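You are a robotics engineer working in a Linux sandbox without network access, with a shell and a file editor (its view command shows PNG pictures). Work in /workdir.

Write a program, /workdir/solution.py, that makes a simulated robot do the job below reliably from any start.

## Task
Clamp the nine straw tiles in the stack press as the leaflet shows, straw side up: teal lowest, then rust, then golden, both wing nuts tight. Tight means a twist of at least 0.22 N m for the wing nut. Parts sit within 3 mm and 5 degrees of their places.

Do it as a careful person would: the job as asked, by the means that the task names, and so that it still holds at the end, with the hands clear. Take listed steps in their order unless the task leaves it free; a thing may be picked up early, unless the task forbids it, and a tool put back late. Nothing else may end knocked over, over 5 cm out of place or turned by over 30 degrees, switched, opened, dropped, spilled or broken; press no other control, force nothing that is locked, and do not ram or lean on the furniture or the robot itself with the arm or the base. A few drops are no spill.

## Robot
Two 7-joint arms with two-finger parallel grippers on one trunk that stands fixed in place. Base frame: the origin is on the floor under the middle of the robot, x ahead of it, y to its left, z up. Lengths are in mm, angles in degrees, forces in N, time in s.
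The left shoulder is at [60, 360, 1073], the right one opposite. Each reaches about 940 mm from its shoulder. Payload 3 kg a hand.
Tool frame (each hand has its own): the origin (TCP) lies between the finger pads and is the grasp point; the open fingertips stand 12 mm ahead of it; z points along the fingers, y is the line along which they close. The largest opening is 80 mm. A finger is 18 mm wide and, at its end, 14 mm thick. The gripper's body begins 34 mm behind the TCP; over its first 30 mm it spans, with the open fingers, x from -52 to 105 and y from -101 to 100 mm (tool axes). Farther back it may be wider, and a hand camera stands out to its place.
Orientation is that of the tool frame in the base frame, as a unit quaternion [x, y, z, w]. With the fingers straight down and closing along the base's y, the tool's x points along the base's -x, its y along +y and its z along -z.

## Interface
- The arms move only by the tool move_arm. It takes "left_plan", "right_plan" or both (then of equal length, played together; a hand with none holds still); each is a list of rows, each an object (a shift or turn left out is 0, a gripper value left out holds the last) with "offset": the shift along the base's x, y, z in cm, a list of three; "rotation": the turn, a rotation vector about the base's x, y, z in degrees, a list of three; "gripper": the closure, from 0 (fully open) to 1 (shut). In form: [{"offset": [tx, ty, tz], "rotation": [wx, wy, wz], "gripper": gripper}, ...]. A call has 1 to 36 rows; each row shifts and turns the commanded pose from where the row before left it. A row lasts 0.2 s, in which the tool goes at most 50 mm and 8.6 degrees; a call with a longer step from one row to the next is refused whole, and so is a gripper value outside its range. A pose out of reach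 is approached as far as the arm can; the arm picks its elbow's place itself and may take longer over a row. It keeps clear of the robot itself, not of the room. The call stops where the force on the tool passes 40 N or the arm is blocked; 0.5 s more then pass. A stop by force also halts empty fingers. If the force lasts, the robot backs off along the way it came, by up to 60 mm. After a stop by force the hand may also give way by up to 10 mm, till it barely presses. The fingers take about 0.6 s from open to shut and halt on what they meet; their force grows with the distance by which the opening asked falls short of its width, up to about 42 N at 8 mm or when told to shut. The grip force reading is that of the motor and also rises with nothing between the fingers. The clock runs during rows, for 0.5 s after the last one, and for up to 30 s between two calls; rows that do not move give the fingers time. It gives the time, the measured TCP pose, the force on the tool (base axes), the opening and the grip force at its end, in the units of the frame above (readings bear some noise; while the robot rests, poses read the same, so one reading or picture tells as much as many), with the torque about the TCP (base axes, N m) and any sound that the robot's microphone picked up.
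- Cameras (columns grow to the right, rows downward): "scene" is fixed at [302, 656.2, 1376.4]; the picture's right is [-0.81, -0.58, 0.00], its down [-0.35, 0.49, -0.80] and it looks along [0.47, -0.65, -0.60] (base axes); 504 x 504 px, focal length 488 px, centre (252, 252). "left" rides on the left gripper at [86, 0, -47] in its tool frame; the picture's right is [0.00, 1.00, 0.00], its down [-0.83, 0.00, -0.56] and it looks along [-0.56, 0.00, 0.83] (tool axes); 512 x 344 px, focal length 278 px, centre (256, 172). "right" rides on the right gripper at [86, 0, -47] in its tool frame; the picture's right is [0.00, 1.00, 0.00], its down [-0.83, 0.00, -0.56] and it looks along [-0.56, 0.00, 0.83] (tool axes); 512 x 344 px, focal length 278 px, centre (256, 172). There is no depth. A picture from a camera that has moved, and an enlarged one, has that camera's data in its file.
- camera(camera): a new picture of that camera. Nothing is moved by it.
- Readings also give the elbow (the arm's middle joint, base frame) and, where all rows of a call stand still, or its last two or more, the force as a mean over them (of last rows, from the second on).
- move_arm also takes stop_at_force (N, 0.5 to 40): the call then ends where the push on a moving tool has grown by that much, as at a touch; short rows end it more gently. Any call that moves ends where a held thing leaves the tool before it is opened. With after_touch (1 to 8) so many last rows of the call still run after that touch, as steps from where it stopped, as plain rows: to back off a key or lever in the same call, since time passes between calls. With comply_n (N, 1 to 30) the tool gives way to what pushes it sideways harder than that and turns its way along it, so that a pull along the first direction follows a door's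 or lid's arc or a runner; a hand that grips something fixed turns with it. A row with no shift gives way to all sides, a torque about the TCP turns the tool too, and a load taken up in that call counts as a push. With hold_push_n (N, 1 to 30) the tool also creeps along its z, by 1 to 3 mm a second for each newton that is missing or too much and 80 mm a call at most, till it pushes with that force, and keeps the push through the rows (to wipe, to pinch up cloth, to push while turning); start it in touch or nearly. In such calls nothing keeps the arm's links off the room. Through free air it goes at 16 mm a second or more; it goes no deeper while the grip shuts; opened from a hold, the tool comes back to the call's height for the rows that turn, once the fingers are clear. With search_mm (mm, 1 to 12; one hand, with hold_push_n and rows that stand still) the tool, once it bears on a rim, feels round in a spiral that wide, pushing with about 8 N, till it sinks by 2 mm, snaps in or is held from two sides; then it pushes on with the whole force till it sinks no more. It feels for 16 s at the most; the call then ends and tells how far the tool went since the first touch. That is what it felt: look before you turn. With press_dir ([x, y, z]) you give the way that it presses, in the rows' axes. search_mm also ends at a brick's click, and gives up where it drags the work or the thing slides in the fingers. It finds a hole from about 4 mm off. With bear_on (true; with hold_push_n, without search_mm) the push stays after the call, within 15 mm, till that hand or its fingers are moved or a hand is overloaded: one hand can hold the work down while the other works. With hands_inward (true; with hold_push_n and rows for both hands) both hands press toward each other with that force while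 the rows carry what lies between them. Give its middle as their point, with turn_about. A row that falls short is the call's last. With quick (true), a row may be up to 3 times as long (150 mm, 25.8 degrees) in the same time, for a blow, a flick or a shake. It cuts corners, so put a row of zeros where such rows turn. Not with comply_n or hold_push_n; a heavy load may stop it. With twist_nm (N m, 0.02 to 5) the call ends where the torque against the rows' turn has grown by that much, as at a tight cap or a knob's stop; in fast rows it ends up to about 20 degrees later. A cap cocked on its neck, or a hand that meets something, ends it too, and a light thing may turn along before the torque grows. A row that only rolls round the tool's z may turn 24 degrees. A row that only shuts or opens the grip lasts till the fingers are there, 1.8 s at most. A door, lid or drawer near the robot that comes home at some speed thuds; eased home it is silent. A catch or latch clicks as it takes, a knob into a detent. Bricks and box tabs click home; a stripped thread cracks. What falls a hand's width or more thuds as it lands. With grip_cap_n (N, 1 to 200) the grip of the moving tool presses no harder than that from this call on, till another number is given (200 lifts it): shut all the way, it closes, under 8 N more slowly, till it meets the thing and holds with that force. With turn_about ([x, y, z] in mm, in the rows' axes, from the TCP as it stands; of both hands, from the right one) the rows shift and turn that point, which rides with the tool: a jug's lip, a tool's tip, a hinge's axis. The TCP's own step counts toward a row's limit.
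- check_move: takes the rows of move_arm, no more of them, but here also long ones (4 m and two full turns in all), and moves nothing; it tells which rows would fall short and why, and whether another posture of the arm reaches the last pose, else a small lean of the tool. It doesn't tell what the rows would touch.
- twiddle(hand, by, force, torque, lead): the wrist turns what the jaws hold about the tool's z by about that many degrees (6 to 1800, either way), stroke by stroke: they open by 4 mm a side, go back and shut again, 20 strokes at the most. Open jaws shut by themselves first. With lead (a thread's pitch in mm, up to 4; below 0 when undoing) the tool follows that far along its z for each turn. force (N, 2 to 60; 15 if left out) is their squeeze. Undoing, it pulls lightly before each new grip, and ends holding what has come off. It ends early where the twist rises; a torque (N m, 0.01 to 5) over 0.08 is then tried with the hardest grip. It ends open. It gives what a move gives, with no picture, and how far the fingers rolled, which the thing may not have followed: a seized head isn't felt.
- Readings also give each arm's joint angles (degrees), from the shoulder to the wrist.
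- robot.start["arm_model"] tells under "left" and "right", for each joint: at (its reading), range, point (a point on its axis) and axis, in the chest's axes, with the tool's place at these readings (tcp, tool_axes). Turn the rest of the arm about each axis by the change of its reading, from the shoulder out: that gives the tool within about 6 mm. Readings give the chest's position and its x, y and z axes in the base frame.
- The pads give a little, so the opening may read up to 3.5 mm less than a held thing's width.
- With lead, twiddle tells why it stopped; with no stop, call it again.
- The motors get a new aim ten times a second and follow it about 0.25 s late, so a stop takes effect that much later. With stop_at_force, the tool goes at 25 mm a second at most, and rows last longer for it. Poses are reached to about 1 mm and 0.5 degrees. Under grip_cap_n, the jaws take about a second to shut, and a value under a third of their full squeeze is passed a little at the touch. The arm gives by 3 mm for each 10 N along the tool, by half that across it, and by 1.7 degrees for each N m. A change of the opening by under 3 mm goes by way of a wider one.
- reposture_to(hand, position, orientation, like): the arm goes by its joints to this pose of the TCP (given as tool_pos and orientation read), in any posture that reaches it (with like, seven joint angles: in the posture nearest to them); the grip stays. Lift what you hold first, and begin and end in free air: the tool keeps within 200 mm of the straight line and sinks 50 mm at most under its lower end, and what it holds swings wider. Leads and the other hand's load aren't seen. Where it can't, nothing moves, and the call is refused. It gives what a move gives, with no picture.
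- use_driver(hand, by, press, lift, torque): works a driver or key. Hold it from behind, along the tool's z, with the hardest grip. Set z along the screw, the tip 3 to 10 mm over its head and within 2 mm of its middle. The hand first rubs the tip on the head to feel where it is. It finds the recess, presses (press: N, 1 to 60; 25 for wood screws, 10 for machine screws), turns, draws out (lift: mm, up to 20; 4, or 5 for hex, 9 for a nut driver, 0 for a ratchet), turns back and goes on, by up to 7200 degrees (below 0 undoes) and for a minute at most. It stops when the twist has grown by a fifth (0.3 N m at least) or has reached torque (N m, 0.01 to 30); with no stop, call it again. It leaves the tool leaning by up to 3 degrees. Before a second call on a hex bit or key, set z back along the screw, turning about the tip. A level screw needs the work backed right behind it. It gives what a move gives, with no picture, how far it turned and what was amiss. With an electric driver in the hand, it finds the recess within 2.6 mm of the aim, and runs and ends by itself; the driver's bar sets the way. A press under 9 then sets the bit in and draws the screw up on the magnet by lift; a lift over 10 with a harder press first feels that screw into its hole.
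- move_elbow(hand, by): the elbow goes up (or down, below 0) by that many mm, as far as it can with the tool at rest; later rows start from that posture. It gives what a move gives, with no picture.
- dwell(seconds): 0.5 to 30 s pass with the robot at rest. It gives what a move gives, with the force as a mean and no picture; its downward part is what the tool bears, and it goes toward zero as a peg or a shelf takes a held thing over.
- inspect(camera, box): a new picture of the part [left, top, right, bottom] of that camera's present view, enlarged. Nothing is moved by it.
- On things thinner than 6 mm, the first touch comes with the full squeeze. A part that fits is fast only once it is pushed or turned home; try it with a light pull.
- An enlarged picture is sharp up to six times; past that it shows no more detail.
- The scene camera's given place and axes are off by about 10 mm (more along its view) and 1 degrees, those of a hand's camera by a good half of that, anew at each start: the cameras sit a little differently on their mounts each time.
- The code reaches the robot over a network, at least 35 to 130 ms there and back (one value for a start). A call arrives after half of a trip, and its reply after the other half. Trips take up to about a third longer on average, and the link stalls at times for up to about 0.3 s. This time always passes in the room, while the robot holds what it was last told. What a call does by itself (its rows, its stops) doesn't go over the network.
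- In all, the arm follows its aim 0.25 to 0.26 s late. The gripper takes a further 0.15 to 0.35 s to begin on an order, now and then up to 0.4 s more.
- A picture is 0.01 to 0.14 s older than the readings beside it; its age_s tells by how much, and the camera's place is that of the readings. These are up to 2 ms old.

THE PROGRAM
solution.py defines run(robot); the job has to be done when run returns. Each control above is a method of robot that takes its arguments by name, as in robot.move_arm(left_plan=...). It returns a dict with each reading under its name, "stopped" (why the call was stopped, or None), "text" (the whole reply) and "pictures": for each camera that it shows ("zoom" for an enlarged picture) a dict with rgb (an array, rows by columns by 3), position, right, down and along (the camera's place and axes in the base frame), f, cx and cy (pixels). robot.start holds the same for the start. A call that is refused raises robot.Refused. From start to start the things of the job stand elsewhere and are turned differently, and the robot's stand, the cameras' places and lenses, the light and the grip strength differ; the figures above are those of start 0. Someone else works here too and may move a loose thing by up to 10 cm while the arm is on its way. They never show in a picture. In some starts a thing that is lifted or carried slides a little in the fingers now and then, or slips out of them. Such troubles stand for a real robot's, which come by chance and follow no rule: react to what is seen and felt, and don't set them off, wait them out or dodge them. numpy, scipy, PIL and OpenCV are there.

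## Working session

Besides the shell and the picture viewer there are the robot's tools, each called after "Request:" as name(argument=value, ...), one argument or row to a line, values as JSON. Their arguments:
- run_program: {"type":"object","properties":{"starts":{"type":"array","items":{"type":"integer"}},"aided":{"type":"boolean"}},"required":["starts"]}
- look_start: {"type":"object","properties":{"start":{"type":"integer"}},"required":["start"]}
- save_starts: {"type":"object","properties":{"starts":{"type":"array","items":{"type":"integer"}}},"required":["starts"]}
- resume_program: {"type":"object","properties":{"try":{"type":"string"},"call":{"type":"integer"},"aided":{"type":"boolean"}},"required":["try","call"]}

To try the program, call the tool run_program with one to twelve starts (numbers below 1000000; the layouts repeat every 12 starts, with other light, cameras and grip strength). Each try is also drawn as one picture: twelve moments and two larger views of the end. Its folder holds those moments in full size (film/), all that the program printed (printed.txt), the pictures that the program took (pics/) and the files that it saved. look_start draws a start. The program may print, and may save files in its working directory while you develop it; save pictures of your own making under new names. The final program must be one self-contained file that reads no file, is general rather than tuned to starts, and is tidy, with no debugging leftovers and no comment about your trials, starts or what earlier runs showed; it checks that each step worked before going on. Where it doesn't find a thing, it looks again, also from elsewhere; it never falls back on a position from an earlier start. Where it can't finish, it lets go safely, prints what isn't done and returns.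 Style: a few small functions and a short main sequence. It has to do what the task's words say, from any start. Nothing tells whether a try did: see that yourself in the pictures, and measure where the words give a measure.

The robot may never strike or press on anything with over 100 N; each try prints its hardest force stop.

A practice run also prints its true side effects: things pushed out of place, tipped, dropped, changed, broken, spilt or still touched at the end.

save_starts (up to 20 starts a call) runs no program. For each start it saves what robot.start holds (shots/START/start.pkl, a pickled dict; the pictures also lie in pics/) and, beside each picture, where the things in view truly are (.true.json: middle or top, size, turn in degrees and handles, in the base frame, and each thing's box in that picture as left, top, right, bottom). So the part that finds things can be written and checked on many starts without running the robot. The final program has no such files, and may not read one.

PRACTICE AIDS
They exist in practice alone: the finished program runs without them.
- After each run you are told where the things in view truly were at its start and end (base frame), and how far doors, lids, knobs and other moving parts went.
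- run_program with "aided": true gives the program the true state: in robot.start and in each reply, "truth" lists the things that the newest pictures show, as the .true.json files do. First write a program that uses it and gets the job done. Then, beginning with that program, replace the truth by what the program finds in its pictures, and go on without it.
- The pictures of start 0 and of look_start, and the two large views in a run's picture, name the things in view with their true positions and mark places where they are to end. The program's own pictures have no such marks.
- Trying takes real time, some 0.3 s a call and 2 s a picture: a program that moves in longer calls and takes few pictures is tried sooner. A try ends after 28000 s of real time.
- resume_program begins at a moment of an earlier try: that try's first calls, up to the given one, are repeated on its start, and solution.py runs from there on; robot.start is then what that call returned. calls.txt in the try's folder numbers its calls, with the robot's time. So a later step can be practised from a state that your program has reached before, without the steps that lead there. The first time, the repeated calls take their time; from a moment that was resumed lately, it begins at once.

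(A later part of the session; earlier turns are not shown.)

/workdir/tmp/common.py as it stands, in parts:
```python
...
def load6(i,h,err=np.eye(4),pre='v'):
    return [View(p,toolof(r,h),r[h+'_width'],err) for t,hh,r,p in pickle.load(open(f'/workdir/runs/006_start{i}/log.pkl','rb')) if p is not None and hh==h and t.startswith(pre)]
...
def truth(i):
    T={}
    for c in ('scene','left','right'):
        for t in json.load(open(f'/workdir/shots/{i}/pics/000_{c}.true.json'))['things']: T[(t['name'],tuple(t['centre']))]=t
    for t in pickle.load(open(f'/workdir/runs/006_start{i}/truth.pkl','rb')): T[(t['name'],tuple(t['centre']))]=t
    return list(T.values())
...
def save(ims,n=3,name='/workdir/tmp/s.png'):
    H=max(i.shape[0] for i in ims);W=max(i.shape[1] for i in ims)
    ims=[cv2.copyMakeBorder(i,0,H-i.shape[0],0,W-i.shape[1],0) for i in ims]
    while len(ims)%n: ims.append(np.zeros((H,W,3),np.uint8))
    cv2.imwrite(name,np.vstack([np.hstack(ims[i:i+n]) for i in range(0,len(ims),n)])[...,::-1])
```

```bash
cd /workdir; ls; ls src tmp dev runs; wc -l src/*
```

```text
dev
pics
runs
shots
solution.py
src
start0
tmp
dev:
e1.py
e2.py
e3.py
e4.py
exp_lib.py

runs:
002_start0
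003_start0
004_start0
005_start0
006_start0
006_start1
006_start10
006_start11
006_start2
006_start3
006_start4
006_start5
006_start6
006_start7
006_start8
006_start9

src:
10_geometry.py
20_view.py
30_edges.py
40_parts.py

tmp:
E.pkl
all_left.png
all_right.png
all_scene.png
ba.py
c1.py
c2.py
c3.py
c4.py
c5.py
c6.py
common.py
d.npy
fk.py
mont.py
o1.py
s.png
sheet.py
t.py
   44 src/10_geometry.py
   81 src/20_view.py
  100 src/30_edges.py
  120 src/40_parts.py
  345 total
```

```bash
cd /workdir; cat src/10_geometry.py src/20_view.py src/30_edges.py
```

```text
import cv2
import numpy as np
from scipy.ndimage import gaussian_filter1d, map_coordinates
from scipy.optimize import least_squares
from scipy.spatial.transform import Rotation


# ---------------------------------------------------------------- geometry

def pose(x=0.0, y=0.0, z=0.0, rx=0.0, ry=0.0, rz=0.0):
    """A 4 x 4 pose from a shift (mm) and a rotation vector (degrees)."""
    m = np.eye(4)
    m[:3, :3] = Rotation.from_rotvec([rx, ry, rz], degrees=True).as_matrix()
    m[:3, 3] = x, y, z
    return m


def apply(m, points):
    return np.asarray(points, float) @ m[:3, :3].T + m[:3, 3]


def turn_of(m):
    return Rotation.from_matrix(m[:3, :3]).as_rotvec(degrees=True)


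def yaw_of(m):
    return np.degrees(np.arctan2(m[1, 0], m[0, 0]))


def tilt_of(m):
    return np.degrees(np.arccos(np.clip(m[2, 2], -1, 1)))


def gap(a, b):
    """Distance (mm) and angle (degrees) between two poses."""
    return norm(a[:3, 3] - b[:3, 3]), norm(turn_of(inv(a) @ b))


def hand_pose(x, y, z, yaw=0.0, lean=0.0, roll=0.0):
    """Fingers down; at yaw 0 the camera is on the robot's side, and lean tips the hand that way."""
    return pose(x, y, z, rz=yaw) @ pose(ry=180 - lean) @ pose(rx=roll)


inv, norm = np.linalg.inv, np.linalg.norm


# ---------------------------------------------------------------- pictures

class View:
    """A hand camera's picture, with the camera's pose and the state of its hand."""

    def __init__(self, picture, tool, width, mount_error=np.eye(4)):
        self.rgb, self.f = picture["rgb"], picture["f"]
        self.shades = np.log(self.rgb.astype(np.float32) + 40)
        self.centre = np.array([picture["cx"], picture["cy"]]) - 0.5
        self.stated = np.eye(4)
        axes = np.column_stack([picture["right"], picture["down"], picture["along"]])
        self.stated[:3, :3] = Rotation.from_matrix(axes).as_matrix()
        self.stated[:3, 3] = picture["position"]
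        self.camera = self.stated @ mount_error
        self.tool, self.width = tool, width

    def project(self, points):
        q = apply(inv(self.camera), points)
        return q[..., :2] / np.maximum(q[..., 2:], 1.0) * self.f + self.centre

    def shows(self, points, margin=3):
        """Which points lie in the picture and are not behind a finger."""
        uv = self.project(points)
        seen = ((uv > margin) & (uv < np.array(self.rgb.shape[1::-1]) - 1 - margin)).all(-1)
        for side in (-1, 1):
            near, far = side * (self.width / 2 - 1), side * (self.width / 2 + 19)
            finger = [(-12, min(near, far), -40), (12, max(near, far), 13.5)]
            seen &= ~hidden(self.camera[:3, 3], points, self.tool, finger)
        return seen

    def from_above(self, grid):
        """The picture's colours at a grid of places, and where these can be seen."""
        uv = self.project(grid).astype(np.float32)
        return cv2.remap(self.rgb, uv[..., 0], uv[..., 1], cv2.INTER_CUBIC), self.shows(grid)


def hidden(eye, points, frame, box):
    """Which points are hidden from the eye by a box (two corners, in the given frame)."""
    eye, points = apply(inv(frame), eye), apply(inv(frame), points)
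    hits = (np.array(box)[:, None] - eye) / (points.reshape(-1, 3) - eye + 1e-9)
    enter, leave = hits.min(0).max(-1), hits.max(0).min(-1)
    return ((enter < leave) & (enter < 1) & (leave > 0)).reshape(points.shape[:-1])


def level_grid(x_range, y_range, z, step):
    x, y = np.meshgrid(np.arange(*x_range, step), np.arange(*y_range, step))
    return np.dstack([x, y, np.full(x.shape, z)]).astype(float)


def find_mount_error(views, table_z):
    """The camera's offset on its mount: the one with which rays to the same features meet."""
    step = 0.6
    grid = level_grid((560, 1000), (-300, 300), table_z + 15, step)
    sift, found = cv2.SIFT_create(contrastThreshold=0.015), []
    for view in views:
        colours, seen = view.from_above(grid)
        seen = cv2.erode(seen.astype(np.uint8), np.ones((15, 15), np.uint8))
        keys, codes = sift.detectAndCompute(cv2.cvtColor(colours, cv2.COLOR_RGB2GRAY), seen)
        found.append((grid[0, 0] + [[(k.pt[0] - 0.25) * step, (k.pt[1] - 0.25) * step, 0] for k in keys], codes))
    pairs = []
    for i in range(len(views)):
        for j in range(i):
            for best, second in cv2.BFMatcher().knnMatch(found[i][1], found[j][1], k=2):
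                a, b = found[i][0][best.queryIdx], found[j][0][best.trainIdx]
                if best.distance < 0.75 * second.distance and norm(a - b) < 40:
                    pairs.append([(i, *apply(inv(views[i].camera), a)), (j, *apply(inv(views[j].camera), b))])
    pairs = np.array(pairs)
    stated = np.array([view.stated for view in views])[pairs[..., 0].astype(int)]

    def misses(error):
        cameras = stated @ pose(*error)
        rays = np.einsum("nkij,nkj->nki", cameras[..., :3, :3], pairs[..., 1:])
        across = np.cross(rays[:, 0], rays[:, 1])
        return ((cameras[:, 0, :3, 3] - cameras[:, 1, :3, 3]) * across).sum(1) / norm(across, axis=1)

    error = np.zeros(6)
    for scale in (2.0, 0.5, 0.2):
        error = least_squares(misses, error, loss="cauchy", f_scale=scale).x
    return pose(*error), int((abs(misses(error)) < 0.3).sum())


# ---------------------------------------------------------------- fitting outlines
# An outline is an array of edge samples: point, direction and the normals of the two faces that meet there.

def prism(corners, low, high, spacing=3.0, rims=(0, 1), uprights=True):
    """Edges of an upright prism over counter-clockwise corners; rims: 0 is the lower one, 1 the upper."""
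    corners, rows = np.array(corners, float), []
    sides = np.roll(corners, -1, 0) - corners
    normals = sides[:, ::-1] * [1, -1] / norm(sides, axis=1, keepdims=True)
    for k, (start, side, normal) in enumerate(zip(corners, sides, normals)):
        count = max(1, round(norm(side) / spacing))
        for place in start + np.outer((np.arange(count) + 0.5) / count, side):
            rows += [[(*place, (low, high)[rim]), (*side / norm(side), 0), (*normal, 0), (0, 0, 2 * rim - 1)]
                     for rim in rims]
        if uprights:
            rows += [[(*start, z), (0, 0, 1), (*normal, 0), (*normals[k - 1], 0)]
                     for z in np.arange(low + 2, high - 1, spacing)]
    return np.array(rows)


def rectangle(length, width, x=0.0):
    return np.array([(-1, -1), (1, -1), (1, 1), (-1, 1)]) * [length / 2, width / 2] + [x, 0]


def circle(diameter, x=0.0, count=24):
    angles = np.arange(count) * 2 * np.pi / count
    return np.column_stack([np.cos(angles), np.sin(angles)]) * diameter / 2 / np.cos(np.pi / count) + [x, 0]


def rim(corners, z, spacing=3.0):
    return prism(corners, z, z, spacing, rims=(1,), uprights=False)


def moved(outline, m):
    outline = outline @ m[:3, :3].T
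    outline[:, 0] += m[:3, 3]
    return outline


def edge_profiles(view, outline, at, reach):
    """Edge strength across the visible samples (out to reach, mm), and how a change of pose shifts each."""
    points, directions, face_a, face_b = moved(outline, at).transpose(1, 0, 2)
    sight = view.camera[:3, 3] - points
    facing = np.maximum((sight * face_a).sum(1), (sight * face_b).sum(1)) > 0.03 * norm(sight, axis=1)
    keep = facing & view.shows(points)
    points, across = points[keep], np.cross(sight[keep], directions[keep])
    across /= norm(across, axis=1, keepdims=True)
    local = across @ at[:3, :3]
    shifts = np.hstack([local, np.radians(np.cross(outline[keep, 0], local))])
    if not keep.any():
        return np.zeros((0, STEPS.size)), shifts
    line = points[:, None] + across[:, None] * (reach * STEPS)[:, None]
    colours = 0
    for along in (-0.7, 0, 0.7):
        uv = view.project(line + along * directions[keep][:, None]).astype(np.float32)
        colours += cv2.remap(view.shades, uv[..., 0], uv[..., 1], cv2.INTER_LINEAR, borderMode=cv2.BORDER_REPLICATE)
    pixel = np.median(norm(sight[keep], axis=1)) / view.f
    blur = max(0.6, 0.6 * pixel / (reach * (STEPS[1] - STEPS[0])))
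    strength = norm(gaussian_filter1d(colours / 3, blur, axis=1, order=1, mode="nearest"), axis=2) * blur
    return strength / (strength.max(1, keepdims=True) + 0.02), shifts


STEPS = np.linspace(-1, 1, 41)


def fit(outline, guess, views, spread, reach):
    """Move the outline from its guess onto the pictures' edges.

    spread: how far off the guess may be, per axis of the part (mm, degrees); reach: the same for an edge (mm).
    Gives the pose and the share of samples that lie on an edge."""
    spread, change, share = np.array(spread, float), np.zeros(6), 0.0
    pixel = min(norm(view.camera[:3, 3] - guess[:3, 3]) / view.f for view in views)
    finest = max(1.2, 3 * pixel)
    trials = np.random.default_rng(0).uniform(-1, 1, (2500, 6)) * spread
    for stage, span in enumerate([reach, max(finest, reach / 2), max(finest, reach / 4), finest, finest]):
        found = [edge_profiles(view, outline, guess @ pose(*change), span) for view in views]
        strength, shifts = (np.vstack(part) for part in zip(*found))
        if len(shifts) < 10:
            return guess, 0.0
        step, rows = np.zeros(6), np.arange(len(shifts))
        if stage < 2:
            tried = trials / 3 ** stage
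            wide = np.pad(gaussian_filter1d(strength, 1.5, axis=1), ((0, 0), (1, 1)))
            cells = np.clip(np.rint(tried @ shifts.T / span * 20) + 21, 0, 42).astype(int)
            step = tried[wide[rows, cells].sum(1).argmax()]
        window = np.exp(-0.5 * ((STEPS - (shifts @ step)[:, None] / span) / (0.25 if stage < 2 else 0.5)) ** 2)
        peak = (strength * window)[:, 1:-1].argmax(1) + 1
        before, top, after = (strength[rows, peak + k] for k in (-1, 0, 1))
        nudge = np.clip((after - before) / np.maximum(2 * (2 * top - before - after), 1e-6), -1.5, 1.5)
        offsets = (STEPS[peak] + nudge / 20) * span
        for _ in range(6):
            misses = (offsets - shifts @ step) / (span / 6)
            weights = top ** 2 / (1 + misses ** 2) / (span / 3) ** 2
            prior = 1 / spread ** 2
            step = np.linalg.solve(shifts.T * weights @ shifts + np.diag(prior),
                                   shifts.T * weights @ offsets - prior * change)
        change = change + step
        share = np.mean((abs(misses) < 2) & (top > 0.4))
    return guess @ pose(*change), share
```

```bash
cd /workdir; cat src/40_parts.py; cat tmp/common.py; cat tmp/c6.py; cat dev/exp_lib.py; cat dev/e4.py
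```

```text
# ---------------------------------------------------------------- the parts
# Each part's origin is the middle of its underside, with x along its length.

STUDS, STUD_TIP, POCKETS = (-110, 110), 109, (60, 0, -60)
BEAD, PITCH = 2, 1.25

# Surface tints: log(red / green) and log(blue / green), less those of the table.
TINTS = dict(table=(0, 0), shadow=(-0.35, -0.35), teal=(-0.65, 0.35), rust=(0.88, -0.44), straw=(0.44, -0.27),
             walnut=(0.65, -0.33), grey=(0.25, 0.24), brass=(0.46, -1.05))


class Kind:
    """size: length, width, height; span: its width between the fingers; turns: its symmetry about z."""

    def __init__(self, name, size, outline, tints, turns, span=None, footprint=None):
        self.name, self.size, self.outline, self.tints, self.turns = name, size, outline, tints, turns
        self.span = span or size[1]
        self.footprint = rectangle(*size[:2]) if footprint is None else footprint
        self.box = [(-size[0] / 2, -size[1] / 2, 0), (size[0] / 2, size[1] / 2, size[2])]


def beads(z):
    return np.vstack([rim(rectangle(179, 56), z + BEAD)]
                     + [rim(rectangle(49.6, 49.6, x)[::-1], z + BEAD) for x in POCKETS])


def plank(height):
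    return np.vstack([prism(rectangle(254, 56), 0, height)] + [rim(circle(9.7, x)[::-1], height) for x in STUDS])


def ring(diameter, bore, height):
    return np.vstack([prism(circle(diameter, count=36), 0, height, uprights=False), rim(circle(bore)[::-1], height)])


def wings():
    wing = prism([(8.5, 3), (17.5, 6), (20.8, 17.5), (18.8, 21.5), (13, 21.5), (6, 10.5)], -2.2, 2.2, 1.5)
    wing = wing[(wing[:, 0, 0] > 9) & (abs(wing[:, 1, 2]) < 0.5)]
    return np.vstack([moved(wing, pose(rz=turn) @ pose(rx=90)) for turn in (0, 180)])


def bare_caul():
    edges = plank(12)
    under_bead = (abs(edges[:, 0, 0]) < 90) & (edges[:, 0, 2] == 12)
    return edges[~under_bead]


TILE = prism(rectangle(48, 48), 0, 10, spacing=2)
BASE = Kind("base", (270, 90, 20), beads(20), ("grey", "brass"), 2)
CAUL = Kind("caul", (254, 56, 12), np.vstack([bare_caul(), beads(12)]), ("straw", "brass"), 2)
BAR = Kind("pressure bar", (254, 56, 18), plank(18), ("walnut", "rust"), 2)
TEAL = Kind("teal tile", (48, 48, 10), TILE, ("teal", "glare"), 4)
RUST = Kind("rust tile", (48, 48, 10), TILE, ("rust", "walnut", "glare"), 4)
GOLDEN = Kind("golden tile", (48, 48, 10), TILE, ("straw", "glare"), 4)
NUT = Kind("wing nut", (42, 17.6, 22), np.vstack([ring(17.6, 8.4, 10), wings()]), ("brass", "straw", "glare"), 2,
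           footprint=np.array([(-21, -3), (0, -10), (21, -3), (21, 3), (0, 10), (-21, 3)]))
WASHER = Kind("washer", (24, 24, 8), ring(24, 9.3, 8), ("grey", "glare"), 12, footprint=circle(24))
KINDS = (BASE, CAUL, BAR, TEAL, RUST, GOLDEN, NUT, WASHER)


class Thing:
    def __init__(self, kind, at):
        self.kind, self.at = kind, at

    def corners(self):
        return apply(self.at, np.column_stack([self.kind.footprint, np.zeros(len(self.kind.footprint))]))


def label_tints(view, grid):
    """A mask for each tint, as seen from above; and where the view shows anything."""
    def tint_of(colours):
        logs = np.log(colours + 8.0)
        return np.stack([logs[..., 0] - logs[..., 1], logs[..., 2] - logs[..., 1], logs[..., 1]], -1)

    pixels = tint_of(view.rgb[::4, ::4]).reshape(-1, 3)
    green = pixels[(pixels[:, :2] < -0.07).all(1)]
    table = np.median(green[green[:, 2] >= np.median(green[:, 2])], 0) if len(green) else np.zeros(3)
    colours, seen = view.from_above(grid)
    tint = tint_of(colours) - table
    nearest = norm(tint[..., None, :2] - np.array(list(TINTS.values())), axis=-1).argmin(-1)
    masks = {name: seen & (nearest == k) for k, name in enumerate(TINTS)}
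    masks["glare"] = masks["grey"] & (tint[..., 2] > 0.2)
    return masks, seen


def stencil(kind, yaw, step):
    """Masks of a part's footprint and of a band round it, each summing to one."""
    half = int((norm(kind.size[:2]) / 2 + 14) / step)
    body = np.zeros((2 * half + 1,) * 2, np.uint8)
    corners = kind.footprint @ pose(rz=yaw)[:2, :2].T / step + half
    cv2.fillConvexPoly(body, np.rint(corners * 16).astype(np.int32), 1, shift=4)
    distance = cv2.distanceTransform(1 - body, cv2.DIST_L2, 3) * step
    inside, band = cv2.erode(body, None).astype(np.float32), ((distance > 6) & (distance < 12)).astype(np.float32)
    return inside / inside.sum(), band / band.sum()


def detect(view, grid, kinds=KINDS):
    """The parts that lie flat on the level of the grid, less 7 mm; and a mask of whatever else is there."""
    step, things = grid[0, 1, 0] - grid[0, 0, 0], []
    masks, seen = label_tints(view, grid)
    other = seen & ~masks["table"] & ~masks["shadow"]
    for kind in kinds:
        own = other & np.any([masks[name] for name in kind.tints], 0)
        inner = own - 0.3 * (own & masks["glare"] & (kind is not WASHER)) + 0.4 * ~seen
        yaws = np.arange(0, 360 / kind.turns, 4 if kind.size[0] > 100 else 15)
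        scores = np.array([cv2.filter2D(inner.astype(np.float32), -1, inside)
                           - cv2.filter2D((0.7 * own + 0.3 * ~seen).astype(np.float32), -1, band)
                           for inside, band in (stencil(kind, yaw, step) for yaw in yaws)])
        while scores.max() > 0.55:
            k, row, column = np.unravel_index(scores.argmax(), scores.shape)
            guess = pose(*grid[row, column] - [0, 0, 7], rz=yaws[k])
            at, share = fit(kind.outline, guess, [view], (6, 6, 1, 0.1, 0.1, min(20, 800 / kind.size[0])), 9)
            local = abs(apply(inv(at), grid))
            cover = (local[..., 0] < kind.size[0] / 2 + 8) & (local[..., 1] < kind.size[1] / 2 + 8)
            scores[:, cover | (norm(grid - grid[row, column], axis=-1) < 10)] = 0
            if share > 0.5:
                things.append(Thing(kind, at))
                other &= ~cover
    return things, other
import glob,pickle,json,sys,time
for f in sorted(glob.glob('/workdir/src/[0-9]*.py')): exec(compile(open(f).read(),f,'exec'))
np.set_printoptions(precision=2,suppress=True,linewidth=170)
def toolof(r,h):
    m=np.eye(4);m[:3,:3]=Rotation.from_quat(r[h+'_orientation']).as_matrix();m[:3,3]=r[h+'_tool_pos'];return m
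def load6(i,h,err=np.eye(4),pre='v'):
    return [View(p,toolof(r,h),r[h+'_width'],err) for t,hh,r,p in pickle.load(open(f'/workdir/runs/006_start{i}/log.pkl','rb')) if p is not None and hh==h and t.startswith(pre)]
def vec(m): return np.r_[m[:3,3],turn_of(m)]
def truth(i):
    T={}
    for c in ('scene','left','right'):
        for t in json.load(open(f'/workdir/shots/{i}/pics/000_{c}.true.json'))['things']: T[(t['name'],tuple(t['centre']))]=t
    for t in pickle.load(open(f'/workdir/runs/006_start{i}/truth.pkl','rb')): T[(t['name'],tuple(t['centre']))]=t
    return list(T.values())
def draw(view,outline,at,img=None,col=(255,0,255),sc=1):
    img=cv2.resize(view.rgb,None,fx=sc,fy=sc,interpolation=cv2.INTER_CUBIC) if img is None else img
    P,D,A,B=moved(outline,at).transpose(1,0,2);s=view.camera[:3,3]-P
    k=(np.maximum((s*A).sum(1),(s*B).sum(1))>0)&view.shows(P)
    for u,v in (view.project(P[k])+.5)*sc-.5: cv2.circle(img,(int(u*16),int(v*16)),12,col,-1,cv2.LINE_AA,4)
    return img
def save(ims,n=3,name='/workdir/tmp/s.png'):
    H=max(i.shape[0] for i in ims);W=max(i.shape[1] for i in ims)
    ims=[cv2.copyMakeBorder(i,0,H-i.shape[0],0,W-i.shape[1],0) for i in ims]
    while len(ims)%n: ims.append(np.zeros((H,W,3),np.uint8))
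    cv2.imwrite(name,np.vstack([np.hstack(ims[i:i+n]) for i in range(0,len(ims),n)])[...,::-1])
exec(open('/workdir/tmp/common.py').read())
E=pickle.load(open('tmp/E.pkl','rb'))
ims=[];err={}
for i in range(12):
    T=truth(i);got=set()
    for h in ('left','right'):
        for v in load6(i,h,E[i,h],'s')+load6(i,h,E[i,h],'v')[:1]:
            g=level_grid((540,1100),(-560,560),747+(h=='right')*2,2);t0=time.time()
            th,other=detect(v,g);dt=time.time()-t0
            im=v.rgb.copy()
            for t in th:
                draw(v,t.kind.outline,t.at,im)
                key=t.kind.name.split()[0 if 'tile' in t.kind.name else -1]
                c=[(norm(t.at[:2,3]-x['centre'][:2]),j) for j,x in enumerate(T) if key in x['name']]
                d,j=min(c)
                if d>4: print(i,h,'FALSE?',t.kind.name,t.at[:3,3],round(d))
                else:
                    got.add(j);per=360/t.kind.turns
                    err.setdefault(t.kind.name,[]).append([d,abs((yaw_of(t.at)-T[j]['yaw']+per/2)%per-per/2)])
            if i==int(sys.argv[1]): ims.append(im)
    print(i,'missed',[(x['name'],x['centre']) for j,x in enumerate(T) if j not in got and x['centre'][1]<480 and 'leaf' not in x['name']],round(dt,1))
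for k,e in err.items(): print(k,np.percentile(e,[50,90,100],axis=0).T.round(1).tolist())
save(ims,2)
import numpy as np, pickle, time, os
from scipy.spatial.transform import Rotation as Rot
DOWN=Rot.from_quat([0,1,0,0])
def ori(yaw=0,pitch=0,roll=0):
    # pitch>0: hand leans toward the camera side
    return Rot.from_euler('z',yaw,degrees=True)*DOWN*Rot.from_euler('YX',[-pitch,roll],degrees=True)
LOG=[]
class Arm:
    def __init__(s,robot,h):
        s.robot=robot; s.h=h; s.note(robot.start)
    def note(s,r):
        s.r=r; s.p=np.array(r[s.h+'_tool_pos']); s.R=Rot.from_quat(r[s.h+'_orientation'])
    def rows(s,p,R,step=40,astep=8,grip=None):
        d=np.array(p,float)-s.p; w=(R*s.R.inv()).as_rotvec(degrees=True)
        n=int(max(1,np.ceil(np.linalg.norm(d)/step),np.ceil(np.linalg.norm(w)/astep)))
        row={'offset':list(d/n/10),'rotation':list(w/n)}
        if grip is not None: row['gripper']=grip
        return [row]*n
    def go(s,p,R=None,step=40,astep=8,grip=None,still=2,tag='',**kw):
        R=s.R if R is None else R
        rows=s.rows(p,R,step,astep,grip)+[{}]*still
        r=s.robot.move_arm(**{s.h+'_plan':rows},**kw)
        s.note(r)
        if tag!='_': print(tag,s.h,'to',np.round(p,1),'err',np.round(s.p-p,1),np.round((s.R*R.inv()).as_rotvec(degrees=True),2),'q',r[s.h+'_joint angles'],'F',r[s.h+'_ft_force'],'w',r[s.h+'_width'],r['stopped'],'t',r['clock'])
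        LOG.append((tag,s.h,r,None))
        return r
    def pic(s,tag='',box=None,cam=None):
        cam=cam or s.h
        r=s.robot.camera(camera=cam) if box is None else s.robot.inspect(camera=cam,box=box)
        p=list(r['pictures'].values())[0]
        LOG.append((tag,s.h,s.r,p))
        return p
def dump(name='log.pkl'):
    pickle.dump([(a,b,dict(c),d) for a,b,c,d in LOG],open(name,'wb'))
def run(robot):
    L=Arm(robot,'left'); R=Arm(robot,'right')
    T={}
    def pic(A,tag):
        r=robot.camera(camera=A.h); LOG.append((tag,A.h,A.r,r['pictures'][A.h]))
        for t in r.get('truth',[]): T[(t['name'],tuple(t['centre']))]=t
    for A,s in ((L,1),(R,-1)):
        A.go([620,300*s,1050],ori(0),tag='_'); pic(A,'s0')
    for A,s in ((R,-1),(L,1)):
        V=[([660,60*s,1020],ori(0)),([650,40*s,900],ori(0,20)),([720,30*s,930],ori(70*s,-15)),([710,70*s,930],ori(0,-10,15*s)),([740,90*s,910],ori(-90*s,10)),([760,90*s,920],ori(-130*s,-20))]
        for i,(p,o) in enumerate(V):
            A.go(p,o,tag='_'); pic(A,'v%d'%i)
            e=np.linalg.norm(A.p-p),np.degrees((A.R*o.inv()).magnitude())
            if e[0]>4 or e[1]>2: print(A.h,i,np.round(e,1))
        A.go([520,380*s,1020],ori(0),tag='_')
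    pickle.dump(list(T.values()),open('truth.pkl','wb'))
    dump()
```

View /workdir/start0/pics/000_scene.png

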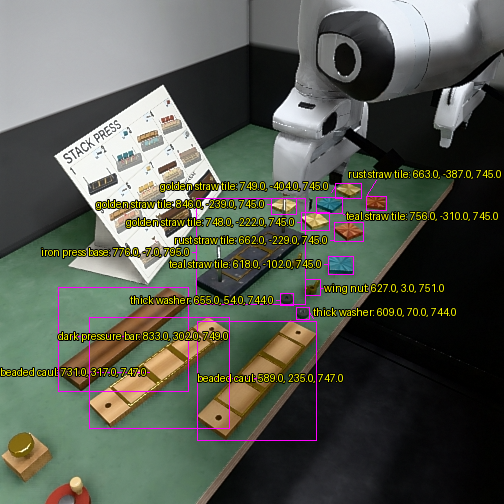

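```bash
cd /workdir; cat > tmp/v1.py <<'EOF'
exec(open('/workdir/tmp/common.py').read())
ims=[]
for i in (0,3,7):
    for h in ('left','right'):
        ims.append(load6(i,h,pre='s')[0].rgb)
    ims.append(load6(i,'right',pre='v')[0].rgb)
save(ims,3)
for i in range(12):
    T=truth(i)
    print(i,'; '.join('%s(%d,%d,%d)'%(t['name'].split()[0 if 'tile' in t['name'] else -1][:4],t['centre'][0],t['centre'][1],t['yaw']) for t in sorted(T,key=lambda t:t['name']) if t['centre'][1]<480))
EOF
python3 tmp/v1.py
```

```text
0 caul(589,235,-92); caul(731,317,-97); bar(833,302,-91); gold(846,-239,-94); gold(748,-222,-117); gold(749,-404,-103); base(776,-7,-92); rust(663,-387,-67); rust(662,-229,-114); rust(875,-321,-51); leaf(1061,5,-73); teal(756,-310,-94); teal(618,-102,-59); teal(880,-401,-113); wash(609,70,-81); wash(655,54,-91); nut(627,3,-104); nut(697,-54,-87)
1 caul(651,263,-86); caul(747,291,-83); bar(895,284,-76); gold(791,-204,-78); gold(634,-317,-112); gold(755,-401,-93); base(773,-3,-83); rust(654,-428,-87); rust(712,-196,-94); rust(835,-324,-87); teal(761,-302,-77); teal(618,-214,-95); teal(900,-414,-87); wash(593,58,-97); wash(676,-45,-84); nut(629,-16,-79); nut(654,-150,-70)
2 caul(619,319,-92); caul(727,310,-100); bar(837,332,-96); gold(856,-211,-98); gold(608,-267,-125); gold(859,-424,-96); base(770,-12,-98); rust(594,-359,-104); rust(741,-203,-85); rust(823,-316,-121); leaf(1018,11,-91); teal(747,-290,-95); teal(649,-173,-117); teal(929,-351,-104); wash(642,142,-123); wash(677,83,-100); nut(631,-11,-108); nut(606,-88,-104)
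3 caul(625,301,-74); caul(736,273,-92); bar(866,321,-96); gold(834,-225,-96); gold(663,-315,-88); gold(741,-434,-70); base(778,-40,-100); rust(593,-389,-74); rust(737,-231,-115); rust(883,-299,-64); leaf(1069,30,-76); teal(735,-310,-87); teal(624,-233,-78); teal(884,-395,-102); wash(615,115,-91); wash(629,67,-89); nut(665,-23,-75); nut(621,-46,-92)
4 caul(639,323,-83); caul(783,298,-116); bar(939,297,-76); gold(869,-217,-107); gold(681,-256,-98); gold(762,-413,-92); base(794,-28,-73); rust(589,-288,-83); rust(757,-224,-75); rust(817,-314,-67); leaf(1062,-122,-101); teal(738,-324,-86); teal(614,-174,-111); teal(832,-387,-99); wash(659,89,-80); wash(619,0,-124); nut(679,-40,-81); nut(624,-70,-54)
5 caul(658,316,-82); caul(755,270,-93); bar(839,290,-91); gold(809,-202,-100); gold(646,-310,-107); gold(759,-437,-86); base(781,-14,-98); rust(679,-401,-66); rust(734,-214,-92); rust(841,-352,-98); teal(767,-322,-85); teal(597,-134,-89); teal(941,-378,-100); wash(643,126,-57); wash(627,68,-118); nut(676,-14,-97); nut(618,-12,-122)
6 caul(652,267,-83); caul(762,279,-85); bar(879,322,-88); gold(828,-227,-74); gold(652,-303,-105); gold(753,-431,-57); base(773,-26,-78); rust(654,-389,-87); rust(743,-227,-73); rust(870,-322,-100); teal(757,-309,-105); teal(625,-189,-109); teal(840,-424,-99); wash(668,107,-88); wash(670,19,-71); nut(622,-2,-70)
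7 caul(651,301,-84); caul(744,343,-92); bar(909,298,-75); gold(826,-251,-87); gold(593,-218,-94); gold(737,-390,-89); base(754,-15,-95); rust(666,-392,-69); rust(746,-204,-79); rust(829,-348,-108); teal(752,-296,-98); teal(673,-217,-82); teal(925,-363,-113); wash(604,67,-100); wash(652,26,-84); nut(638,-40,-99)
8 caul(615,319,-82); caul(722,335,-95); bar(843,263,-90); gold(831,-228,-76); gold(621,-326,-76); gold(795,-427,-56); base(776,-37,-101); rust(587,-401,-93); rust(752,-220,-93); rust(909,-232,-68); teal(738,-313,-90); teal(610,-206,-92); teal(927,-352,-47); wash(690,144,-64); wash(650,-63,-106); nut(620,24,-106)
9 caul(674,269,-91); caul(752,320,-90); bar(856,325,-102); gold(890,-186,-118); gold(677,-311,-90); gold(798,-428,-59); base(776,-17,-97); rust(617,-406,-125); rust(732,-215,-115); rust(834,-321,-90); teal(762,-311,-93); teal(611,-186,-70); teal(909,-321,-63); wash(601,42,-58); wash(657,81,-116); nut(649,-28,-110)
10 caul(601,269,-94); caul(719,312,-98); bar(835,318,-91); gold(851,-196,-91); gold(595,-223,-97); gold(722,-384,-64); base(769,15,-87); rust(633,-387,-100); rust(737,-173,-86); rust(833,-301,-87); teal(768,-310,-92); teal(665,-165,-93); teal(908,-370,-122); wash(662,95,-117); wash(632,33,-93); nut(654,-50,-89); nut(607,-117,-61)
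11 caul(609,313,-88); caul(740,327,-83); bar(831,345,-88); gold(834,-228,-105); gold(624,-335,-85); gold(838,-427,-69); base(769,4,-82); rust(644,-420,-76); rust(750,-239,-63); rust(923,-199,-54); teal(761,-324,-89); teal(665,-232,-115); teal(910,-281,-83); wash(670,122,-71); wash(631,-52,-98); nut(621,2,-91); nut(593,-78,-90)
```

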